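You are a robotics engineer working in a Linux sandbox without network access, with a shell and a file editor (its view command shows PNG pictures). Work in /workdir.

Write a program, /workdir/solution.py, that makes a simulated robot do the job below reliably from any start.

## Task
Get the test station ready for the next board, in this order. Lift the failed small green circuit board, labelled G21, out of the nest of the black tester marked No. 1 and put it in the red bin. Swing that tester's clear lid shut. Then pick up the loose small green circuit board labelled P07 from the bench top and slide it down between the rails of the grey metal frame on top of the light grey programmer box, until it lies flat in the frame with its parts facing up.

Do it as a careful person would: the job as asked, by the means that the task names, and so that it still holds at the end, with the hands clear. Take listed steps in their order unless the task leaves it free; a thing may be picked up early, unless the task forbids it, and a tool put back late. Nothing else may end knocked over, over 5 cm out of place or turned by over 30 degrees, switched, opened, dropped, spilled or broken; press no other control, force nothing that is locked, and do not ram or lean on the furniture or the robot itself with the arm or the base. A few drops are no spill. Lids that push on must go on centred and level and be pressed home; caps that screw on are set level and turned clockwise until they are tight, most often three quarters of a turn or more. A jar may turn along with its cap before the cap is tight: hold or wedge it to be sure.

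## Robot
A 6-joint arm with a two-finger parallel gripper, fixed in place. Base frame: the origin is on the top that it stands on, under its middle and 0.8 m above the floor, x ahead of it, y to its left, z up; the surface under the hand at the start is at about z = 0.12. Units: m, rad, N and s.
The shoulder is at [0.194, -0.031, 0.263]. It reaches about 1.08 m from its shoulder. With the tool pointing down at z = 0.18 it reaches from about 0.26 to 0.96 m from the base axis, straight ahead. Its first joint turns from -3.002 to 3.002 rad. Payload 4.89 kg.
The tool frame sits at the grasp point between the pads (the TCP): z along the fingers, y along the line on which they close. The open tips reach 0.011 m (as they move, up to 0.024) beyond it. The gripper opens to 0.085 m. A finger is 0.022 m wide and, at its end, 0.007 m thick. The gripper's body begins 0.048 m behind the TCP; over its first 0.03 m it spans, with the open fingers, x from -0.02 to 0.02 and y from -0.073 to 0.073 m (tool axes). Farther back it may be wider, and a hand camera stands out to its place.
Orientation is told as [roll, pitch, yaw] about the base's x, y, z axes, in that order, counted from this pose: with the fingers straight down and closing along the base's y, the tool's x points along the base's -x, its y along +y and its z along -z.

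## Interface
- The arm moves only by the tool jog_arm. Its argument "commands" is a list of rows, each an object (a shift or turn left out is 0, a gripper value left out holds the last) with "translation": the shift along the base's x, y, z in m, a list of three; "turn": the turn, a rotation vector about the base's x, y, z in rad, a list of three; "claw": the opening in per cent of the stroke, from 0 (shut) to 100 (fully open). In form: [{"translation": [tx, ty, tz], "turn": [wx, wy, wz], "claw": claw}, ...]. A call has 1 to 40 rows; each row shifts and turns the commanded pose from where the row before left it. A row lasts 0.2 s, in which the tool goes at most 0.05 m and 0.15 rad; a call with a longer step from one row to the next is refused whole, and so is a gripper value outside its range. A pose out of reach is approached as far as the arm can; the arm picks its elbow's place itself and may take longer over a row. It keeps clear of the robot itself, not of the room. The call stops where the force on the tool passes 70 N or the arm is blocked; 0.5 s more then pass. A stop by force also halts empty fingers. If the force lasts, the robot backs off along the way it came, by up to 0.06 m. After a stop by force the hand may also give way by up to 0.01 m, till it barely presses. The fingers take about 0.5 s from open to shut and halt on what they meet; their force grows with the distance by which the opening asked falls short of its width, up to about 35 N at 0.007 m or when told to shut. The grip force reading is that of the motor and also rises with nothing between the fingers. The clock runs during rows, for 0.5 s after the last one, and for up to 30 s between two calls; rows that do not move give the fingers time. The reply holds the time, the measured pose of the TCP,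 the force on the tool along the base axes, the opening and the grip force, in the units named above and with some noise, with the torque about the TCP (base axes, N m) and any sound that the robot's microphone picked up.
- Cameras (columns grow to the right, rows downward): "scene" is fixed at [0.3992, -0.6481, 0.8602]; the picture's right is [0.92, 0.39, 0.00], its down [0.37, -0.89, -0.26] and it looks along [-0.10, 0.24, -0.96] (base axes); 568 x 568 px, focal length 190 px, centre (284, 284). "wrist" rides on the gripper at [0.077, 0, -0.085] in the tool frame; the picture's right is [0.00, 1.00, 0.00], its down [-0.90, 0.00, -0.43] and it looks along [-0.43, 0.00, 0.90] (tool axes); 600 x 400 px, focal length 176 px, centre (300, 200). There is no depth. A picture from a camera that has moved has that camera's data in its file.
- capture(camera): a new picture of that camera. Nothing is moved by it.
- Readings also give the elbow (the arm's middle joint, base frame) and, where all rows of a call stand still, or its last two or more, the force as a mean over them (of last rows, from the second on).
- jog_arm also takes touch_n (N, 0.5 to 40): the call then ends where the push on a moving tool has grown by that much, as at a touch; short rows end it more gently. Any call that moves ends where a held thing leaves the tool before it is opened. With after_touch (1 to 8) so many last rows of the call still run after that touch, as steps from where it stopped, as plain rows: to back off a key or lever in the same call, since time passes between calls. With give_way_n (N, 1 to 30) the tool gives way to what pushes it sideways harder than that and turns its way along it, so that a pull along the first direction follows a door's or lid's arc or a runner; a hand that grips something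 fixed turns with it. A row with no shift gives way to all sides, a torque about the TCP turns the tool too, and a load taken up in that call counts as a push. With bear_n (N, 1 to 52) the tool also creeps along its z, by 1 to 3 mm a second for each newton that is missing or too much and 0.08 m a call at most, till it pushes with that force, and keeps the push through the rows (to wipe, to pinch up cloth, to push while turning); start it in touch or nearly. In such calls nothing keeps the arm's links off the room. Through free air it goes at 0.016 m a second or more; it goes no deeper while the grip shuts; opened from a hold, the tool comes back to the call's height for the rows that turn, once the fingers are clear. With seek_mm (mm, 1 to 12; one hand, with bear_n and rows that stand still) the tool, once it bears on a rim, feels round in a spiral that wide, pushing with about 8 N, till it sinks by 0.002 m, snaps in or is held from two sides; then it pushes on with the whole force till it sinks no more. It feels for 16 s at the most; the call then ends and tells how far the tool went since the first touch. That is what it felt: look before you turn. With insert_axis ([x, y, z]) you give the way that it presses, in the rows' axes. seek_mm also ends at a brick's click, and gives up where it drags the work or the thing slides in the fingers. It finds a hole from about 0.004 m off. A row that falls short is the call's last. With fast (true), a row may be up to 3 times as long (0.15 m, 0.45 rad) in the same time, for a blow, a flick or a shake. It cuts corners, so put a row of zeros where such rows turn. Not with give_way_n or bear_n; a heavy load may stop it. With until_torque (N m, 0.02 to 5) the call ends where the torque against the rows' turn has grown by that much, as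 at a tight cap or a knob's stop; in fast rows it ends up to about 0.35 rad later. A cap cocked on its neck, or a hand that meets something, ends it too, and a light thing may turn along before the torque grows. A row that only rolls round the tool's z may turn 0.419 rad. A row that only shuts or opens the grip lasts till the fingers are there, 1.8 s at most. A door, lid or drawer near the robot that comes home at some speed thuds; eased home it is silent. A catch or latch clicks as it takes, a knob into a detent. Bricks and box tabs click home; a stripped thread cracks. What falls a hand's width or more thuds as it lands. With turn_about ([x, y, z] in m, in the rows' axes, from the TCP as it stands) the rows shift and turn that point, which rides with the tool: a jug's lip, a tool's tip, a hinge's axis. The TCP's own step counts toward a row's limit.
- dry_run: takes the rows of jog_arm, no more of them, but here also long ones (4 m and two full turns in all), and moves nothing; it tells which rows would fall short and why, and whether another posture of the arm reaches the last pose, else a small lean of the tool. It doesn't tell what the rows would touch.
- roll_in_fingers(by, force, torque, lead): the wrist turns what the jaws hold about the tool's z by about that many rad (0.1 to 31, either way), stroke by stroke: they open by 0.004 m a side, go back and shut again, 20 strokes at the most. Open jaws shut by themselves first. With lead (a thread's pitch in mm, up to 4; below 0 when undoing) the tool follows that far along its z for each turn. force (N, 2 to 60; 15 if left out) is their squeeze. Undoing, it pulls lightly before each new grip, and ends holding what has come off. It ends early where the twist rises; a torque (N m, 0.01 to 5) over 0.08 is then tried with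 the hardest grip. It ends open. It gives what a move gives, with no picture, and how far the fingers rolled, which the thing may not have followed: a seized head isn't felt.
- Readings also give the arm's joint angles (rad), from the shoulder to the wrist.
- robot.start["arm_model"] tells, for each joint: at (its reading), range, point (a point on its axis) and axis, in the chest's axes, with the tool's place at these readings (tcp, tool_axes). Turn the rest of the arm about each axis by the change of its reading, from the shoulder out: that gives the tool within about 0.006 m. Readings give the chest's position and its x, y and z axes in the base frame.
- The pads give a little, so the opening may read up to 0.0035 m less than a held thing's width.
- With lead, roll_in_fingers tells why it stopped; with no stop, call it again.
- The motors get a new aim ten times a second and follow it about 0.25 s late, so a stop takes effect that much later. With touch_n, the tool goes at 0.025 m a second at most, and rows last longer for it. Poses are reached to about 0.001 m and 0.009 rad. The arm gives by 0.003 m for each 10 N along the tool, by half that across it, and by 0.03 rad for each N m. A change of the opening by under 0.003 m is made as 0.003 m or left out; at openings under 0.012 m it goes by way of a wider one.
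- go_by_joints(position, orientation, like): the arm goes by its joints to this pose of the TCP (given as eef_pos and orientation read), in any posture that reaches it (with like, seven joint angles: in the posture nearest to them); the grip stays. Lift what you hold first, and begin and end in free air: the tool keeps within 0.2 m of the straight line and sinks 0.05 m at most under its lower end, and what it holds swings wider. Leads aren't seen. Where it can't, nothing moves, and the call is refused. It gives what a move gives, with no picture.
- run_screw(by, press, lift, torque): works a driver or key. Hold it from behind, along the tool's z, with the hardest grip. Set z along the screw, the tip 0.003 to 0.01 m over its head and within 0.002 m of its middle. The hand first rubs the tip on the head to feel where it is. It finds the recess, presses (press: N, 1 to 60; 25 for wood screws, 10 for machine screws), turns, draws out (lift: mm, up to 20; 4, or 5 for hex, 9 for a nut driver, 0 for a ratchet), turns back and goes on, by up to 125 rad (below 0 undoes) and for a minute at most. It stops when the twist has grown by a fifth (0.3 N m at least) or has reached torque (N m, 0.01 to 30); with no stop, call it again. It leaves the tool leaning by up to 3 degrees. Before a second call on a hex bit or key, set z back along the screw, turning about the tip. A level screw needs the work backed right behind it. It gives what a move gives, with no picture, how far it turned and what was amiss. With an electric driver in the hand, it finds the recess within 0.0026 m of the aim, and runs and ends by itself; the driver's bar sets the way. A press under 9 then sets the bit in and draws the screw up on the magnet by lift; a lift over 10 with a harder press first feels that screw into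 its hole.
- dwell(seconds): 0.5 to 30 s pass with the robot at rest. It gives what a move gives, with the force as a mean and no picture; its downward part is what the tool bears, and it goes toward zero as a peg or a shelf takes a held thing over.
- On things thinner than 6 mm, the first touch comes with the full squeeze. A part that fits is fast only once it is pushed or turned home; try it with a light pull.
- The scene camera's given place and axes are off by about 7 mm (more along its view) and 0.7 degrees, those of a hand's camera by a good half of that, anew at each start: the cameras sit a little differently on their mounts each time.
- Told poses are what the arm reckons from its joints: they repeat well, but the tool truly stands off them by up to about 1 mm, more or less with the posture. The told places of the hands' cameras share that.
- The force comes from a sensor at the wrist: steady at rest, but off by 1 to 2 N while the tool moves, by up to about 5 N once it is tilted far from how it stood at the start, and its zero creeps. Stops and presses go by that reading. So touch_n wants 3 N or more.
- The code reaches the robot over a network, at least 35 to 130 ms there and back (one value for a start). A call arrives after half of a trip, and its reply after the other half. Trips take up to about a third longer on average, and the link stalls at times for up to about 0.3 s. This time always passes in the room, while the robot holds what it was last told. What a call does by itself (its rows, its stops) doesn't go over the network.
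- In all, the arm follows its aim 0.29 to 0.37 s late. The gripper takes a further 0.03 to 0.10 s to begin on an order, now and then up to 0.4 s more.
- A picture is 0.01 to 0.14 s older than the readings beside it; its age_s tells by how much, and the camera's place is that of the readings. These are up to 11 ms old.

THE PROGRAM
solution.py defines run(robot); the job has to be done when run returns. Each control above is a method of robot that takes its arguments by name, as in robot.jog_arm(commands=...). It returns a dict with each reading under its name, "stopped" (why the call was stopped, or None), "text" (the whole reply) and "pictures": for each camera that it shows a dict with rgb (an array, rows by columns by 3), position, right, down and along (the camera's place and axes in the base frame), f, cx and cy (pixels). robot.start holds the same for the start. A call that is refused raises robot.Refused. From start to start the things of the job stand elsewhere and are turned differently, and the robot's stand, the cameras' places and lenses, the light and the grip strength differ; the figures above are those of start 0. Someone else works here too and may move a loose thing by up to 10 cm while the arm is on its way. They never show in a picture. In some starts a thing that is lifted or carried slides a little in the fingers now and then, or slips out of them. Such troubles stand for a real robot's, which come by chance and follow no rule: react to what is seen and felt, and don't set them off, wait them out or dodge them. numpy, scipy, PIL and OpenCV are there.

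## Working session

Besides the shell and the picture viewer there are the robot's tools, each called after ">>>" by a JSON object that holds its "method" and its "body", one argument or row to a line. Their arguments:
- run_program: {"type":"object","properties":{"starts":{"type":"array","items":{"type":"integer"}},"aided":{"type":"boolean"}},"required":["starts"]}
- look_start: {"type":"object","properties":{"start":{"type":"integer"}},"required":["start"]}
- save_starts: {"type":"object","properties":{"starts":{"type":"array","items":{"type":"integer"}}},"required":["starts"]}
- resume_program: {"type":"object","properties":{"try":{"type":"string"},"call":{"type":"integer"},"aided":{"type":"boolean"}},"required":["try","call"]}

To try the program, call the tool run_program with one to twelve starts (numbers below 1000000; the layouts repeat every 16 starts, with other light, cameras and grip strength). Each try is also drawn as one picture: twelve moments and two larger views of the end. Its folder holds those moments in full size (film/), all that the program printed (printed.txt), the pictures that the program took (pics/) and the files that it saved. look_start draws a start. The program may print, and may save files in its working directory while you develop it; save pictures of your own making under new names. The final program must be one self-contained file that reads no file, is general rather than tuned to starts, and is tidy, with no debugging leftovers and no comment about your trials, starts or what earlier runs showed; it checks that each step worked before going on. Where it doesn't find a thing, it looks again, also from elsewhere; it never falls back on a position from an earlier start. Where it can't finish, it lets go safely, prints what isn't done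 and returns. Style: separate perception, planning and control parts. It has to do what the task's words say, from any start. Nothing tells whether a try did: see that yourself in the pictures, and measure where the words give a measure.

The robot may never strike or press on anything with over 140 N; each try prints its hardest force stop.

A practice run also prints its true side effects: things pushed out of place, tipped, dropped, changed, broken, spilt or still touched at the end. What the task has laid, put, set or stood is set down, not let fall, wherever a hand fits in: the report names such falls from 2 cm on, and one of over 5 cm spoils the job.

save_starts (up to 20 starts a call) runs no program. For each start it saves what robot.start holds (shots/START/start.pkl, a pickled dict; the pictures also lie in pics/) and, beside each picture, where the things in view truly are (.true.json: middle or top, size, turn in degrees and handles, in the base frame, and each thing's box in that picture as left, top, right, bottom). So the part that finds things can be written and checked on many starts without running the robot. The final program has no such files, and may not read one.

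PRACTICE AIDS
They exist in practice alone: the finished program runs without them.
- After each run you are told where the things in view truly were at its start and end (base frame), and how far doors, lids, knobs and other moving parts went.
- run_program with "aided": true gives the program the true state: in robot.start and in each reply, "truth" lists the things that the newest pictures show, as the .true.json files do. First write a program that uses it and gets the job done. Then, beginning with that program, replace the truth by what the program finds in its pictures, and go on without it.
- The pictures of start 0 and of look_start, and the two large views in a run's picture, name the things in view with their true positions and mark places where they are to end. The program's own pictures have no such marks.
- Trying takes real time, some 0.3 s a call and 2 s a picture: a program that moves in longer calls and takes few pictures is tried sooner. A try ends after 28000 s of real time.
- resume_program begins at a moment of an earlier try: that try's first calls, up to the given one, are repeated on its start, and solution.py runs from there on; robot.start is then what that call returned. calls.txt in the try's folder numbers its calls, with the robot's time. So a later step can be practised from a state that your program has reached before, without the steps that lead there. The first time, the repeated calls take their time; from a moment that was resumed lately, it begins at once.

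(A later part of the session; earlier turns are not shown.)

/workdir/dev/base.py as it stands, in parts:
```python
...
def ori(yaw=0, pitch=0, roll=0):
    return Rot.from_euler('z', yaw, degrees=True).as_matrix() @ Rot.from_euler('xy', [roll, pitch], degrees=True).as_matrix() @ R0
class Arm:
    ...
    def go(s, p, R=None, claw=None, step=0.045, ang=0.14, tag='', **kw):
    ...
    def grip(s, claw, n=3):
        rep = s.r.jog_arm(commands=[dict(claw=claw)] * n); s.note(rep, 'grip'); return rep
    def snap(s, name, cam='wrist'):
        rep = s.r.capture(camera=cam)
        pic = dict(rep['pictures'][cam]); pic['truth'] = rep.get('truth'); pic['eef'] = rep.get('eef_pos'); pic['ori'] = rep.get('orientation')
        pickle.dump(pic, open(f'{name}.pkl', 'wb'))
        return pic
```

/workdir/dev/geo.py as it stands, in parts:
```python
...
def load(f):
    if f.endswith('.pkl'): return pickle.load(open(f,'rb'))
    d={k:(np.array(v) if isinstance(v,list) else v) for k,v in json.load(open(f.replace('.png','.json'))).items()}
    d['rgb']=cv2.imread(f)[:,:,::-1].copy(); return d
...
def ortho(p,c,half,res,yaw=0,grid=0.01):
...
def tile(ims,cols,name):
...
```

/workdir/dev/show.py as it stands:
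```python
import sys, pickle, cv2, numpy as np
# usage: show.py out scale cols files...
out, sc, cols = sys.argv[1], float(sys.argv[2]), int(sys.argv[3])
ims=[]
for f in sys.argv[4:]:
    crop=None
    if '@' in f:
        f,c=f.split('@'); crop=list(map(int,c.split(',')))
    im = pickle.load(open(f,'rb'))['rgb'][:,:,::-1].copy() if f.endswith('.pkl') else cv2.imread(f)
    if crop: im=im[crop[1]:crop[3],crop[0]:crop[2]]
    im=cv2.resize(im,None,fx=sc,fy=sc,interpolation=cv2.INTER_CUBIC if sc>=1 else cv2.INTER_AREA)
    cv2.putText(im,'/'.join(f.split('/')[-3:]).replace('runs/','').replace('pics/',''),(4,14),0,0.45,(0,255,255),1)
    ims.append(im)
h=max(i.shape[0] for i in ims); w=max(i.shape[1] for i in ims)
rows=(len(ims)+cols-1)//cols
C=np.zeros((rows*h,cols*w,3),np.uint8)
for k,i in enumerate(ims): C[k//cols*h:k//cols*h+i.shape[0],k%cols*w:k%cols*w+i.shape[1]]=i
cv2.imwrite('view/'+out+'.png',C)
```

View /workdir/view/a.png

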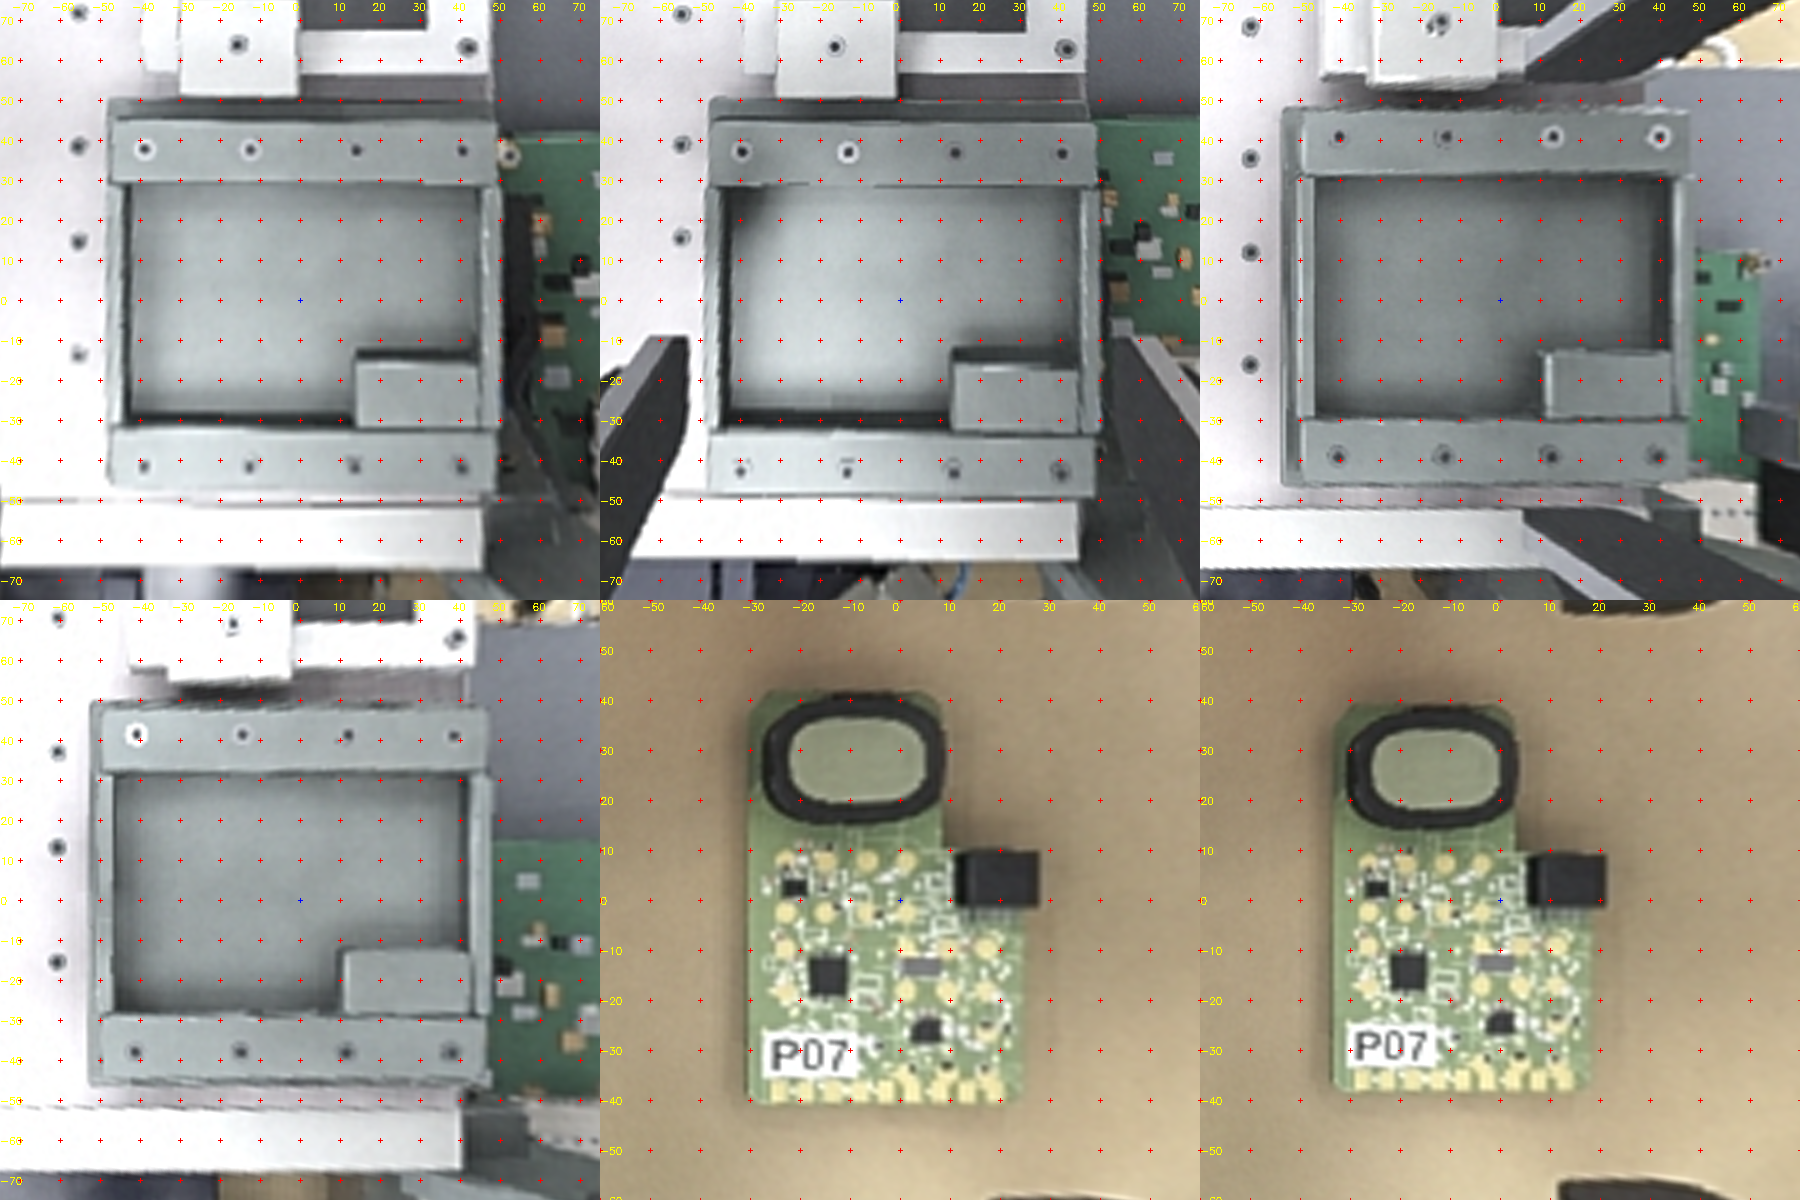

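```bash
cd /workdir; R=runs/003_start0; python3 dev/show.py a 2.4 3 shots/0/pics/000_scene.png@0,0,250,250 shots/3/pics/000_scene.png@80,30,330,280 shots/6/pics/000_scene.png@150,100,400,350 shots/15/pics/000_scene.png@100,0,350,250 $R/a13.pkl@180,20,430,270 $R/a10.pkl@300,20,550,270
```

```text
(no output)
```

View /workdir/view/a.png

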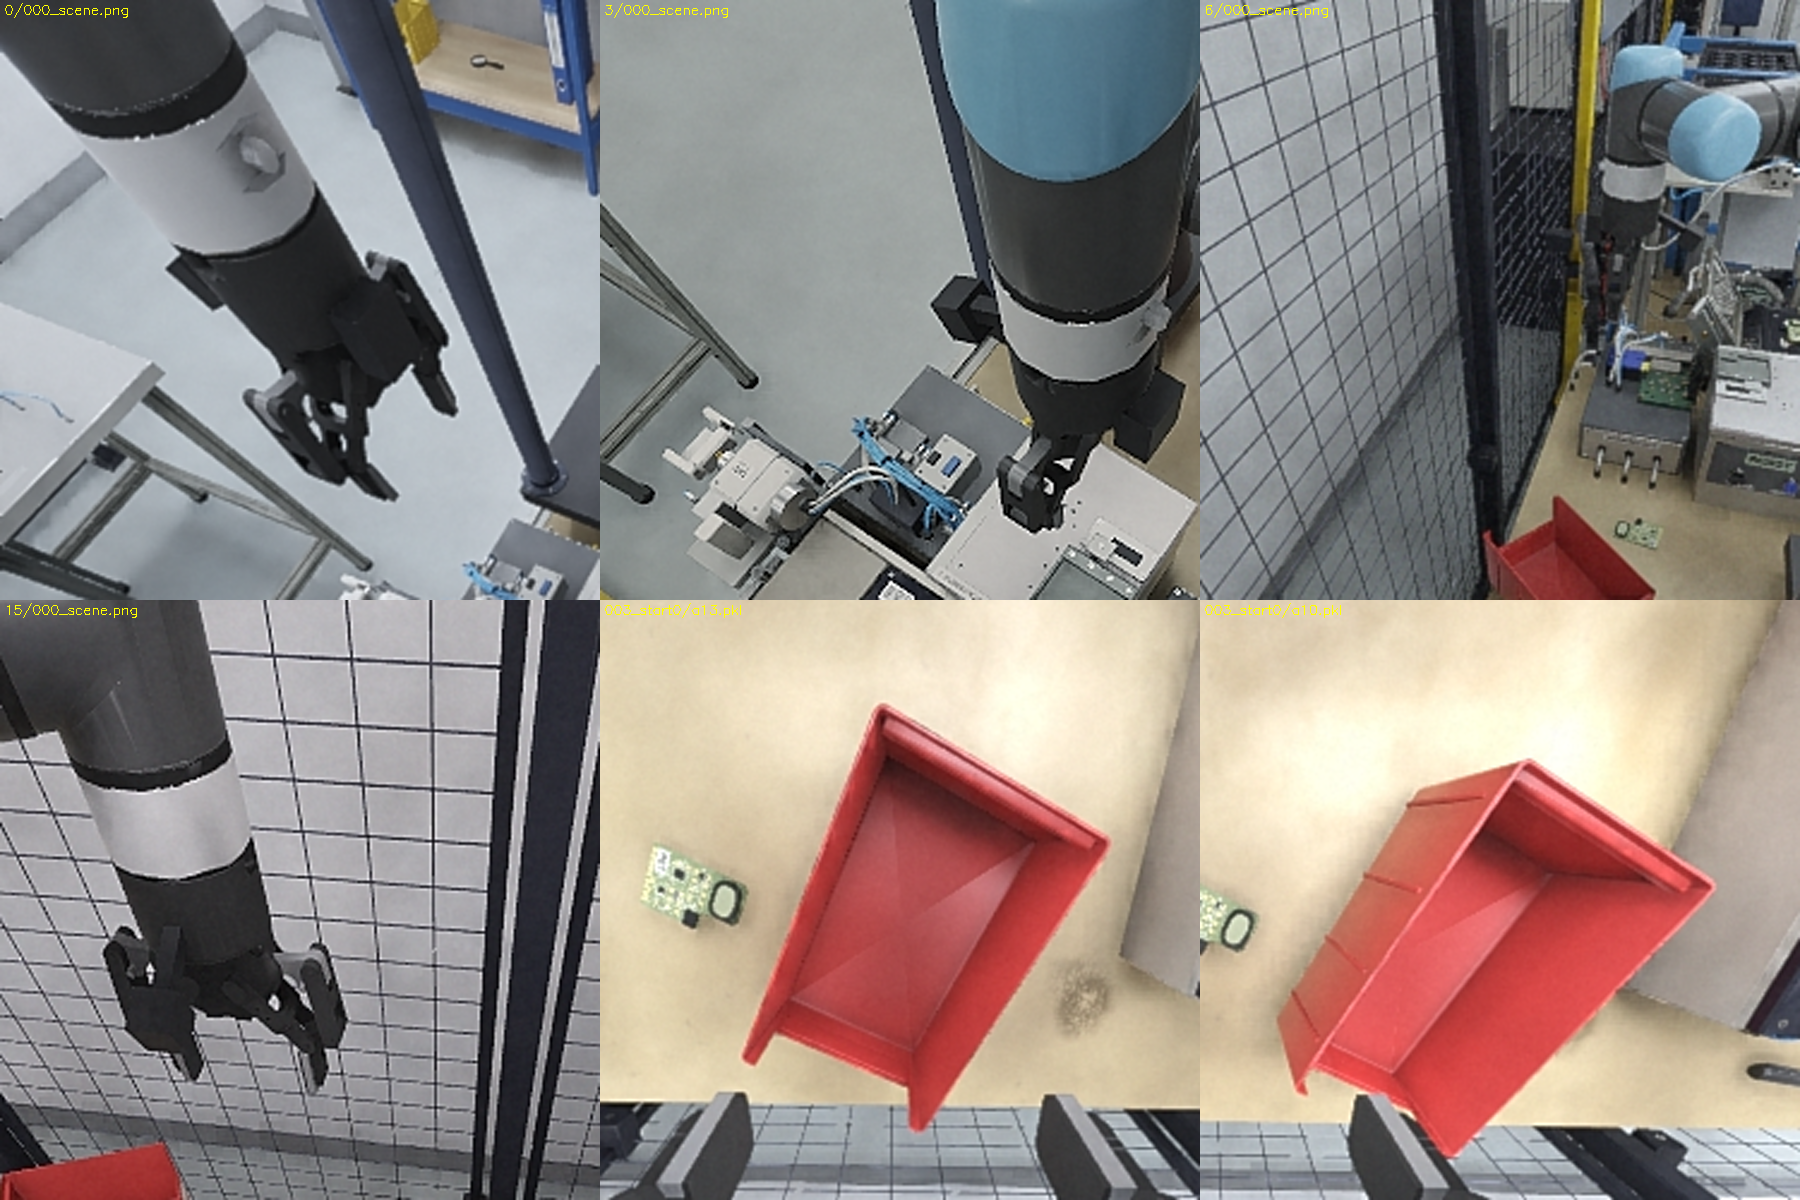

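```bash
cd /workdir; cat > dev/e2.py <<'EOF'
def run(robot):
    a = Arm(robot)
    # hand lying level under the scene camera
    R = ori(-90, -90)
    a.go([0.35, -0.62, 0.62], ori(-90, 0))
    a.go([0.35, -0.66, 0.66], R); a.snap('h0', 'scene')
    Rz = lambda d: Rot.from_euler('z', d, degrees=True).as_matrix()
    a.go(a.p, R @ Rz(90)); a.snap('h1', 'scene')
    a.grip(66); a.snap('h2', 'scene')
    a.go(a.p, R); a.snap('h3', 'scene')
    a.go(a.p, R @ Rz(-90)); a.snap('h4', 'scene')
    a.go(a.p, R)
    a.grip(100)
    a.go([0.35, -0.62, 0.55], ori(-90, 0))
    a.go([0.40, -0.66, 0.36], ori(-90)); a.snap('l0')
    a.go([0.44, -0.72, 0.33], ori(-90)); a.snap('l1')
    a.go([0.42, -0.72, 0.33], ori(-180)); a.snap('l2')
    a.go([0.36, -0.72, 0.36], ori(-180)); a.snap('l3')
    a.go([0.40, -0.72, 0.36], ori(0)); a.snap('l4')
    a.go([0.45, -0.72, 0.33], ori(0)); a.snap('l5')
    a.go([0.45, -0.3, 0.36], ori(0))
    a.go([0.461, 0.007, 0.25], ori(-26)); a.snap('b0')
    a.go([0.52, -0.02, 0.2], ori(-26)); a.snap('b1')
    a.go([0.461, 0.007, 0.2], ori(64)); a.snap('b2')
    a.go([0.461, 0.007, 0.2], ori(-116)); a.snap('b3')
    a.go([0.461, 0.007, 0.2], ori(-206)); a.snap('b4')
EOF
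cat dev/base.py dev/e2.py > solution.py
```

```text
(no output)
```

>>> {"method": "run_program", "body": {
  "starts": [0],
  "aided": true
}}

```text
start 0: the program ran to its end; ended at 55 s after 37 calls; force stops 0; side effects: none; picture: runs/004_start0/film.png
truly, at the start (base frame, m): circuit board middle [0.164, -0.728, 0.147], turned 180.0 degrees; reject bin middle [0.461, 0.007, 0.063], turned 64.0 degrees; far tester lid middle [0.35, -0.727, 0.202], turned to 128.0 degrees (shut 0.0, open 128.0); circuit board middle [0.436, -0.177, 0.005], turned -26.0 degrees; programmer nest top [0.301, -0.462, 0.204], turned -90.0 degrees
truly, at the end (base frame, m): circuit board middle [0.164, -0.728, 0.147], turned 180.0 degrees; reject bin middle [0.461, 0.007, 0.063], turned 64.0 degrees; far tester lid middle [0.35, -0.727, 0.202], turned to 128.0 degrees (shut 0.0, open 128.0); circuit board middle [0.436, -0.177, 0.005], turned -26.0 degrees; programmer nest top [0.301, -0.462, 0.204], turned -90.0 degrees; near tester lid middle [0.541, 0.363, 0.202], turned to 128.0 degrees (shut 0.0, open 128.0); near tester probe nest middle [0.366, 0.374, 0.129], slid to -0.0 (shut 0.0, open 0.004); near tester power switch middle [0.216, 0.327, 0.136], turned to 90.0 degrees (shut 0.0, open 90.0); near tester reset button middle [0.152, 0.272, 0.131], slid to -0.0 (shut 0.0, open 0.004); near tester start button middle [0.152, 0.318, 0.131], slid to -0.0 (shut 0.0, open 0.004)
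truly, parts that move: far tester lid turns from 0 (shut) to 128 (open) degrees: 128 at the start, 128 to 128 on the way, 128 at the end; tray clamp pad slides from 0 (shut) to 20 (open) mm: -0 at the start, -0 to -0 on the way, -0 at the end; far tester probe nest slides from 0 (shut) to 4 (open) mm: -0 at the start, -0 to -0 on the way, -0 at the end; far tester power switch turns from 0 (shut) to 90 (open) degrees: 90 at the start, 90 to 90 on the way, 90 at the end; near tester lid turns from 0 (shut) to 128 (open) degrees: 128 at the start, 128 to 128 on the way, 128 at the end; near tester probe nest slides from 0 (shut) to 4 (open) mm: -0 at the start, -0 to -0 on the way, -0 at the end; programmer power switch turns from 0 (shut) to 90 (open) degrees: 90 at the start, 90 to 90 on the way, 90 at the end; near tester power switch turns from 0 (shut) to 90 (open) degrees: 90 at the start, 90 to 90 on the way, 90 at the end
449, 1.892, -1.616]  
 t=20.6 [0.3416, -0.6534, 0.6551] [-1.653, -1.527, 0.08] F [-6.5, 4.4, 0.9] M [0.11, 0.06, 0.9] op 0.0559 0.1 q [-1.243, 0.255, 0.0, 1.627, 3.456, 1.901, -0.045]  
grip t=22.1 [0.3416, -0.6534, 0.655] [-1.649, -1.527, 0.077] F [-6.6, 4.3, 0.5] M [0.05, 0.08, 0.91] op 0.0851 0.0 q [-1.243, 0.255, 0.0, 1.627, 3.456, 1.901, -0.045]  
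 t=25.2 [0.3421, -0.6136, 0.5449] [0.0, -0.007, -1.529] F [-0.5, 0.0, -0.1] M [-0.01, -0.06, 0.0] op 0.0851 0.1 q [-1.339, 0.482, 0.0, 0.705, 1.194, 1.573, 0.19]  
 t=26.9 [0.3922, -0.6534, 0.3549] [0.0, -0.005, -1.528] F [-0.3, 0.4, 0.5] M [-0.04, -0.02, 0.02] op 0.0851 0.0 q [-1.285, 0.567, 0.0, 1.068, 1.639, 1.571, 0.244]  
 t=28.1 [0.4324, -0.7134, 0.3244] [0.0, -0.003, -1.528] F [-0.1, 0.4, 0.2] M [-0.04, 0.0, 0.01] op 0.0851 0.2 q [-1.257, 0.787, 0.0, 0.777, 1.567, 1.573, 0.272]  
 t=31.3 [0.4119, -0.7138, 0.3251] [0.002, -0.005, -3.096] F [0.5, 0.7, -0.3] M [-0.07, 0.05, 0.01] op 0.0851 0.0 q [-1.281, 0.759, 0.0, 0.824, 1.583, 1.576, 1.817]  
 t=32.5 [0.3515, -0.7136, 0.3553] [0.002, -0.004, -3.096] F [0.2, 0.5, -0.1] M [-0.05, 0.04, -0.01] op 0.0851 0.0 q [-1.356, 0.679, 0.0, 0.883, 1.564, 1.574, 1.738]  
 t=37.9 [0.3905, -0.7139, 0.3549] [0.002, -0.007, 0.051] F [-0.3, -0.2, 0.3] M [0.04, -0.06, 0.0] op 0.0851 0.2 q [-1.311, 0.73, 0.0, 0.798, 1.527, 1.564, -1.361]  
 t=39.1 [0.4406, -0.7137, 0.3253] [0.002, -0.005, 0.049] F [-0.3, 0.0, 0.2] M [0.0, -0.06, 0.01] op 0.0851 0.1 q [-1.25, 0.803, 0.0, 0.744, 1.546, 1.566, -1.299]  
 t=41.9 [0.4407, -0.293, 0.3561] [-0.002, -0.007, 0.049] F [0.0, -0.1, 0.0] M [0.04, -0.01, 0.01] op 0.0851 0.0 q [-0.941, -0.051, 0.0, 1.854, 1.808, 1.566, -0.99]  
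 t=44.3 [0.4518, 0.0139, 0.2455] [-0.002, -0.009, -0.41] F [-0.5, -0.3, -0.2] M [0.07, -0.08, 0.02] op 0.0851 0.0 q [-0.312, -0.173, 0.0, 2.264, 2.098, 1.574, 0.098]  
 t=45.5 [0.5105, -0.0134, 0.1955] [-0.001, -0.003, -0.41] F [-0.2, -0.3, 1.1] M [0.05, -0.05, 0.03] op 0.0851 0.0 q [-0.332, 0.065, 0.0, 2.197, 2.267, 1.573, 0.079]  
 t=48.7 [0.4519, 0.0126, 0.1953] [0.0, -0.002, 1.166] F [0.6, 0.0, -0.4] M [0.03, 0.1, -0.01] op 0.0851 0.0 q [-0.318, -0.08, 0.0, 2.34, 2.26, 1.569, -1.484]  
 t=51.9 [0.4528, 0.0139, 0.1953] [0.007, -0.007, 2.751] F [0.0, -0.8, 0.0] M [0.12, -0.01, 0.01] op 0.0851 0.0 q [-0.309, -0.073, 0.0, 2.332, 2.25, 1.576, -3.06]  
 t=55.0 [0.4526, 0.0138, 0.1952] [0.005, -0.007, 1.175] F [-0.1, -0.2, 0.3] M [0.03, -0.02, 0.0] op 0.0851 0.1 q [-0.318, -0.079, 0.0, 2.337, 2.255, 1.564, -1.494]
```

```bash
cd /workdir; R=runs/004_start0; cut -c1-200 $R/printed.txt | head -12; python3 dev/show.py a 1.05 3 $R/h{0,1,2,3,4}.pkl;  python3 dev/show.py b 1.0 3 $R/l{0,1,2,3,4,5}.pkl $R/b{0,1,2,3}.pkl
```

```text
 t=3.1 [0.342, -0.6133, 0.6158] [0.0, -0.011, -1.527] F [-0.2, 0.6, 0.1] M [-0.09, -0.05, 0.0] op 0.0851 0.0 q [-1.339, 0.7, 0.0, 0.115, 0.827, 1.574, 0.188]  
 t=6.3 [0.3418, -0.653, 0.6555] [-1.67, -1.527, 0.103] F [-6.9, 4.3, 0.6] M [0.09, 0.11, 0.92] op 0.0851 0.1 q [-1.243, 0.253, 0.0, 1.628, 3.457, 1.895, -0.045]  
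 t=9.5 [0.3419, -0.6533, 0.6551] [1.572, -0.049, 3.135] F [-6.6, 5.0, 0.2] M [0.02, 0.12, 0.92] op 0.0851 0.0 q [-1.239, 0.257, 0.0, 1.623, 3.452, 1.909, 1.522]  
grip t=11.0 [0.3419, -0.6533, 0.6551] [1.569, -0.042, 3.134] F [-6.8, 4.8, 0.9] M [0.11, 0.13, 0.95] op 0.0559 0.0 q [-1.239, 0.255, 0.0, 1.623, 3.447, 1.909, 1.531]  
 t=14.2 [0.3417, -0.653, 0.6553] [-1.759, -1.524, 0.19] F [-6.9, 4.6, 0.7] M [0.09, 0.11, 0.97] op 0.0559 0.0 q [-1.243, 0.257, 0.0, 1.628, 3.464, 1.897, -0.049]  
 t=17.4 [0.3417, -0.6532, 0.6555] [-1.571, 0.046, 0.005] F [-6.3, 4.0, 0.7] M [0.08, 0.1, 0.87] op 0.0559 0.0 q [-1.244, 0.251, 0.0, 1.628, 3.449, 1.892, -1.616]  
 t=20.6 [0.3416, -0.6534, 0.6551] [-1.653, -1.527, 0.08] F [-6.5, 4.4, 0.9] M [0.11, 0.06, 0.9] op 0.0559 0.1 q [-1.243, 0.255, 0.0, 1.627, 3.456, 1.901, -0.045]  
grip t=22.1 [0.3416, -0.6534, 0.655] [-1.649, -1.527, 0.077] F [-6.6, 4.3, 0.5] M [0.05, 0.08, 0.91] op 0.0851 0.0 q [-1.243, 0.255, 0.0, 1.627, 3.456, 1.901, -0.045]  
 t=25.2 [0.3421, -0.6136, 0.5449] [0.0, -0.007, -1.529] F [-0.5, 0.0, -0.1] M [-0.01, -0.06, 0.0] op 0.0851 0.1 q [-1.339, 0.482, 0.0, 0.705, 1.194, 1.573, 0.19]  
 t=26.9 [0.3922, -0.6534, 0.3549] [0.0, -0.005, -1.528] F [-0.3, 0.4, 0.5] M [-0.04, -0.02, 0.02] op 0.0851 0.0 q [-1.285, 0.567, 0.0, 1.068, 1.639, 1.571, 0.244]  
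 t=28.1 [0.4324, -0.7134, 0.3244] [0.0, -0.003, -1.528] F [-0.1, 0.4, 0.2] M [-0.04, 0.0, 0.01] op 0.0851 0.2 q [-1.257, 0.787, 0.0, 0.777, 1.567, 1.573, 0.272]  
 t=31.3 [0.4119, -0.7138, 0.3251] [0.002, -0.005, -3.096] F [0.5, 0.7, -0.3] M [-0.07, 0.05, 0.01] op 0.0851 0.0 q [-1.281, 0.759, 0.0, 0.824, 1.583, 1.576, 1.817]  
```

View /workdir/view/a.png

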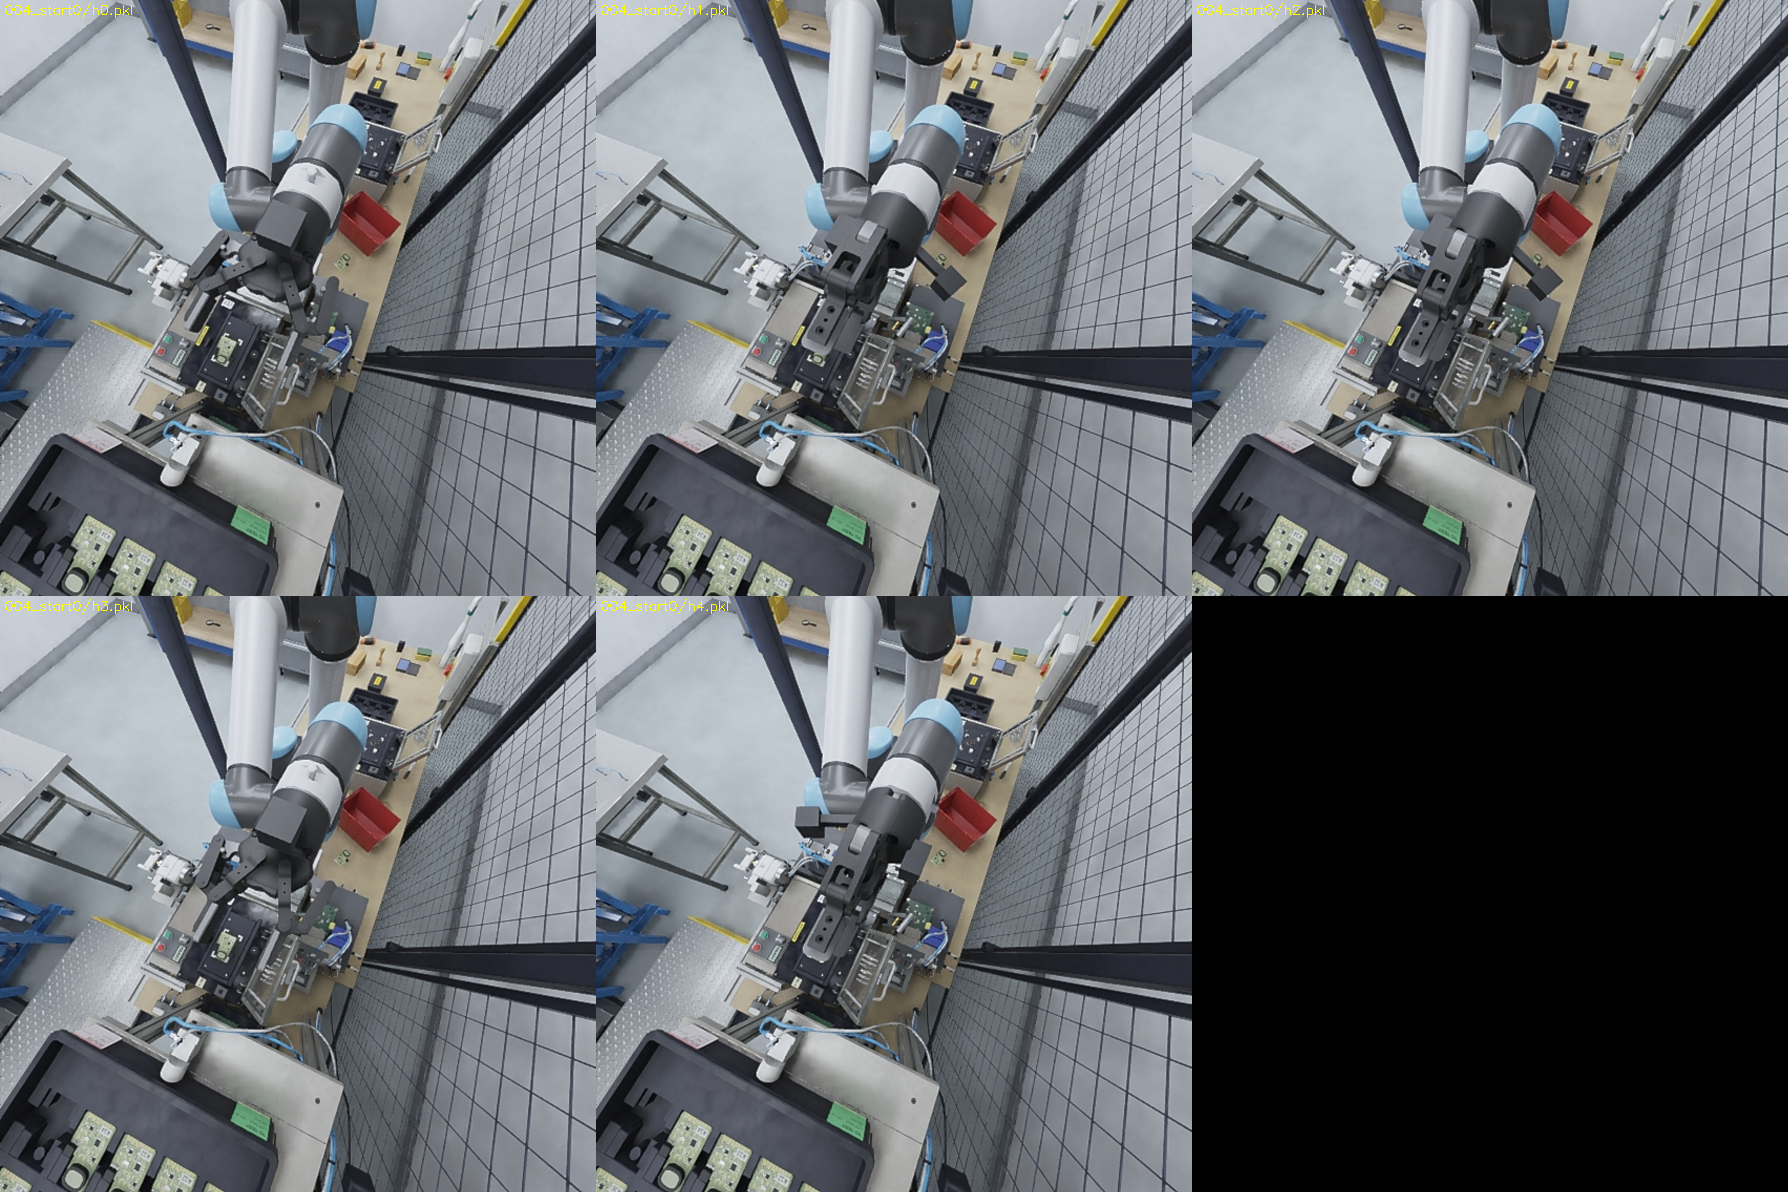

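View /workdir/view/b.png

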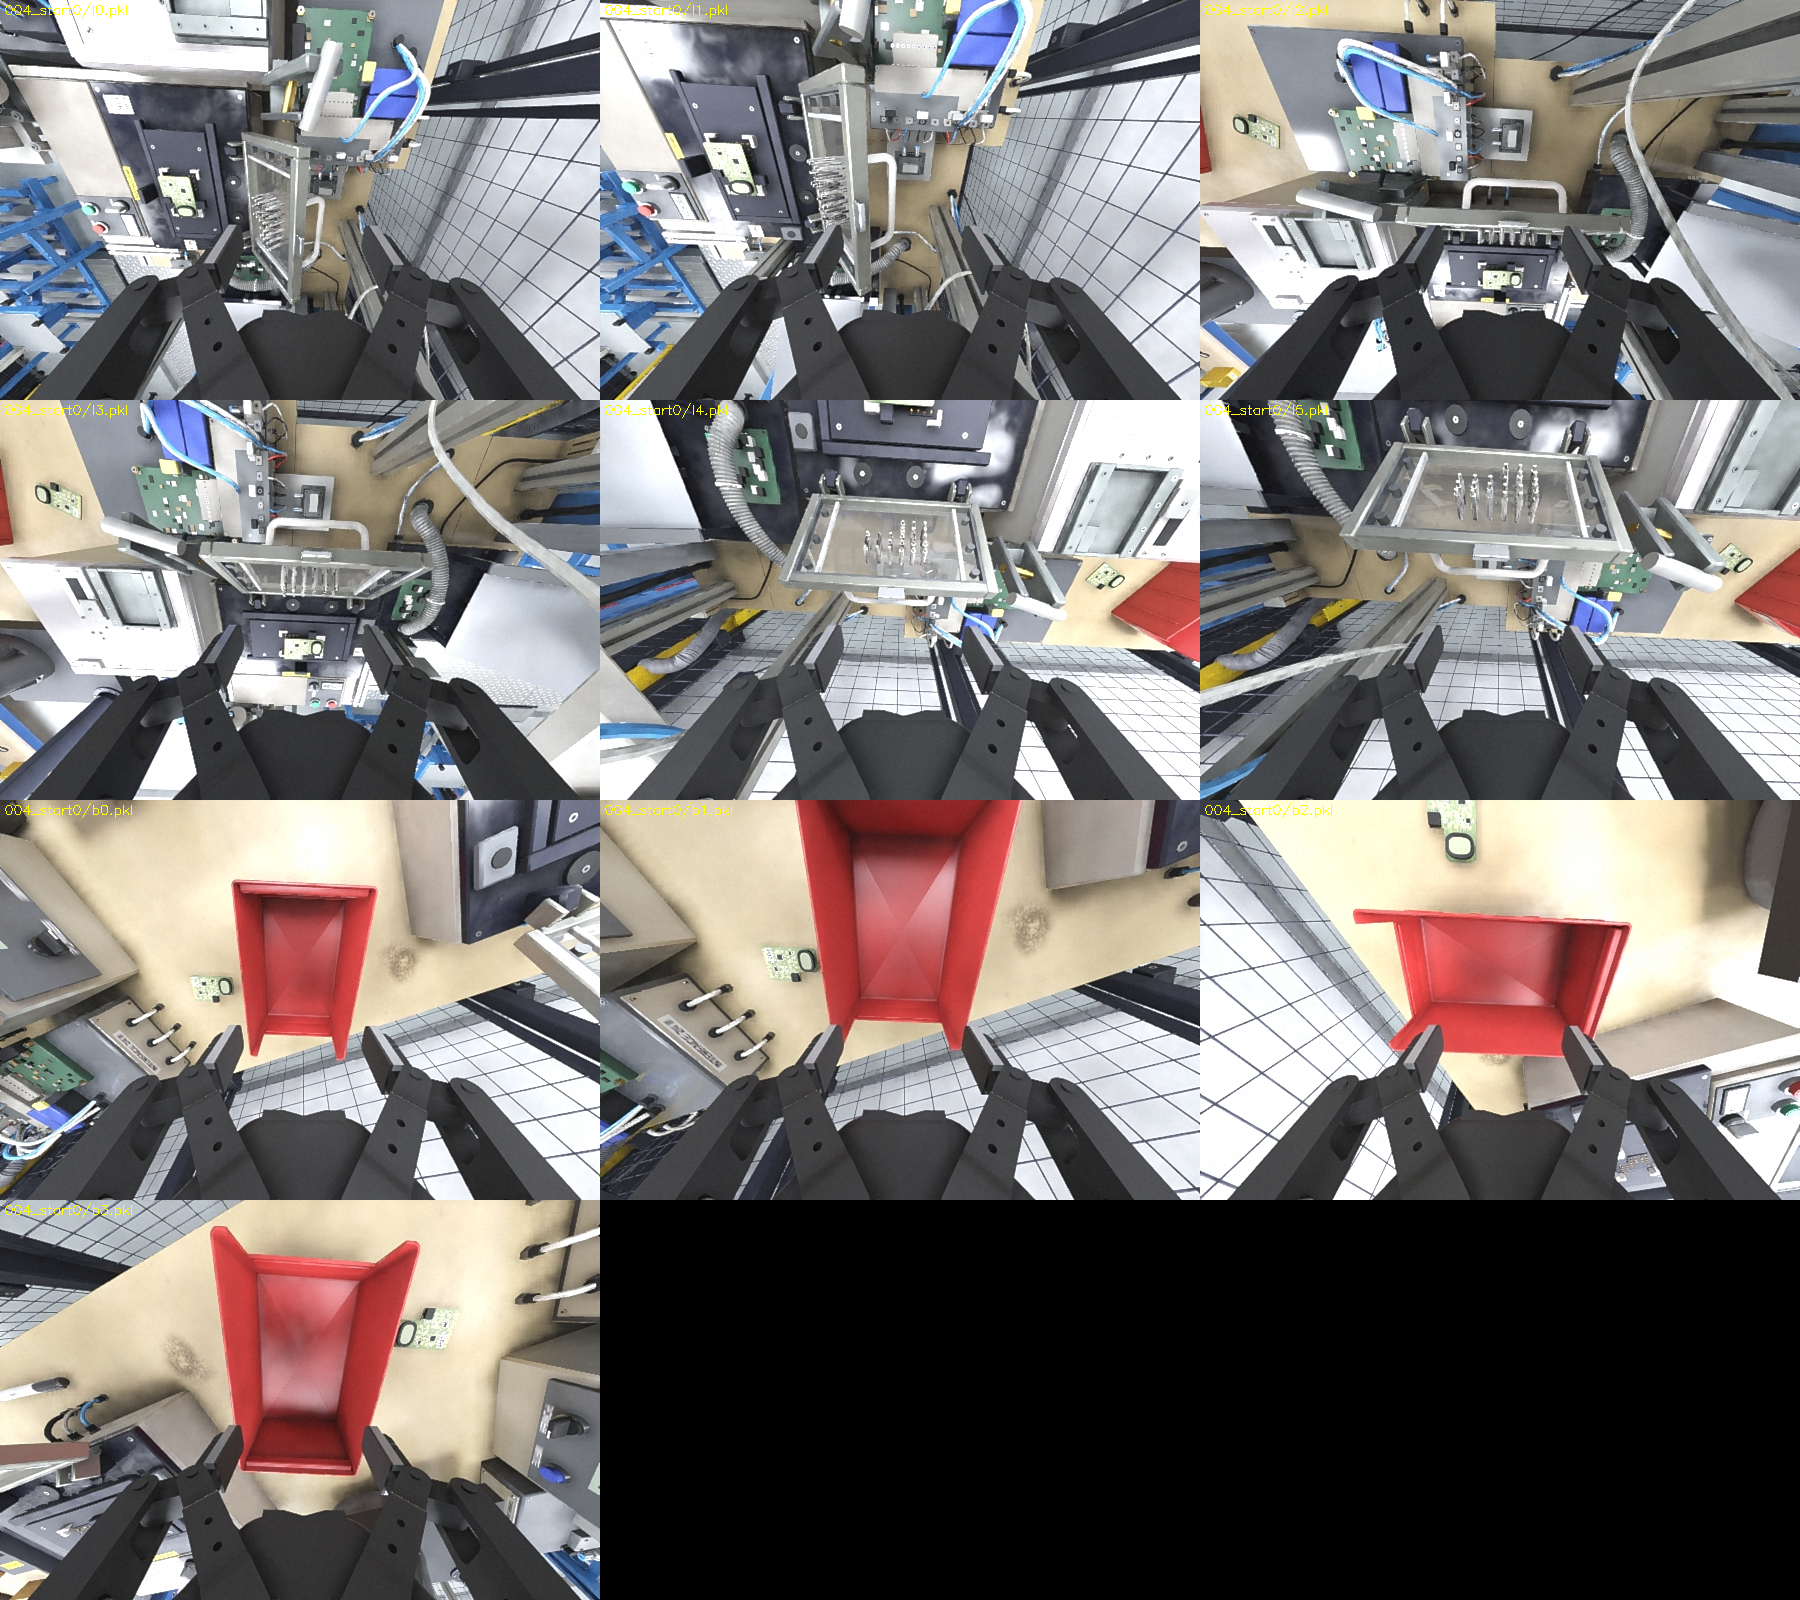

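```bash
cd /workdir; cat > /tmp/t.py <<'EOF'
import sys; sys.path.insert(0,'/workdir/dev')
from geo import *
R='/workdir/runs/004_start0/'
ims=[]
for k in ['h1','h2','h4','h0','h3']:
    p=load(R+k+'.pkl'); e=np.array(p['eef'])
    ims.append(ortho(p,e+[0,0.08,0],0.125,0.000417,0))
tile(ims,3,'a')
ims=[]
for k in ['b0','b2','b3']:
    p=load(R+k+'.pkl')
    ims.append(ortho(p,[0.461,0.007,0.125],0.14,0.000467,64))
for k in ['b0','b2','b3']:
    p=load(R+k+'.pkl')
    ims.append(ortho(p,[0.461,0.007,0.003],0.14,0.000467,64))
tile(ims,3,'b')
EOF
python3 /tmp/t.py
```

```text
Traceback (most recent call last):
  File "/tmp/t.py", line 7, in <module>
    ims.append(ortho(p,e+[0,0.08,0],0.125,0.000417,0))
                       ~^~~~~~~~~~~
TypeError: unsupported operand type(s) for +: 'NoneType' and 'float'
```

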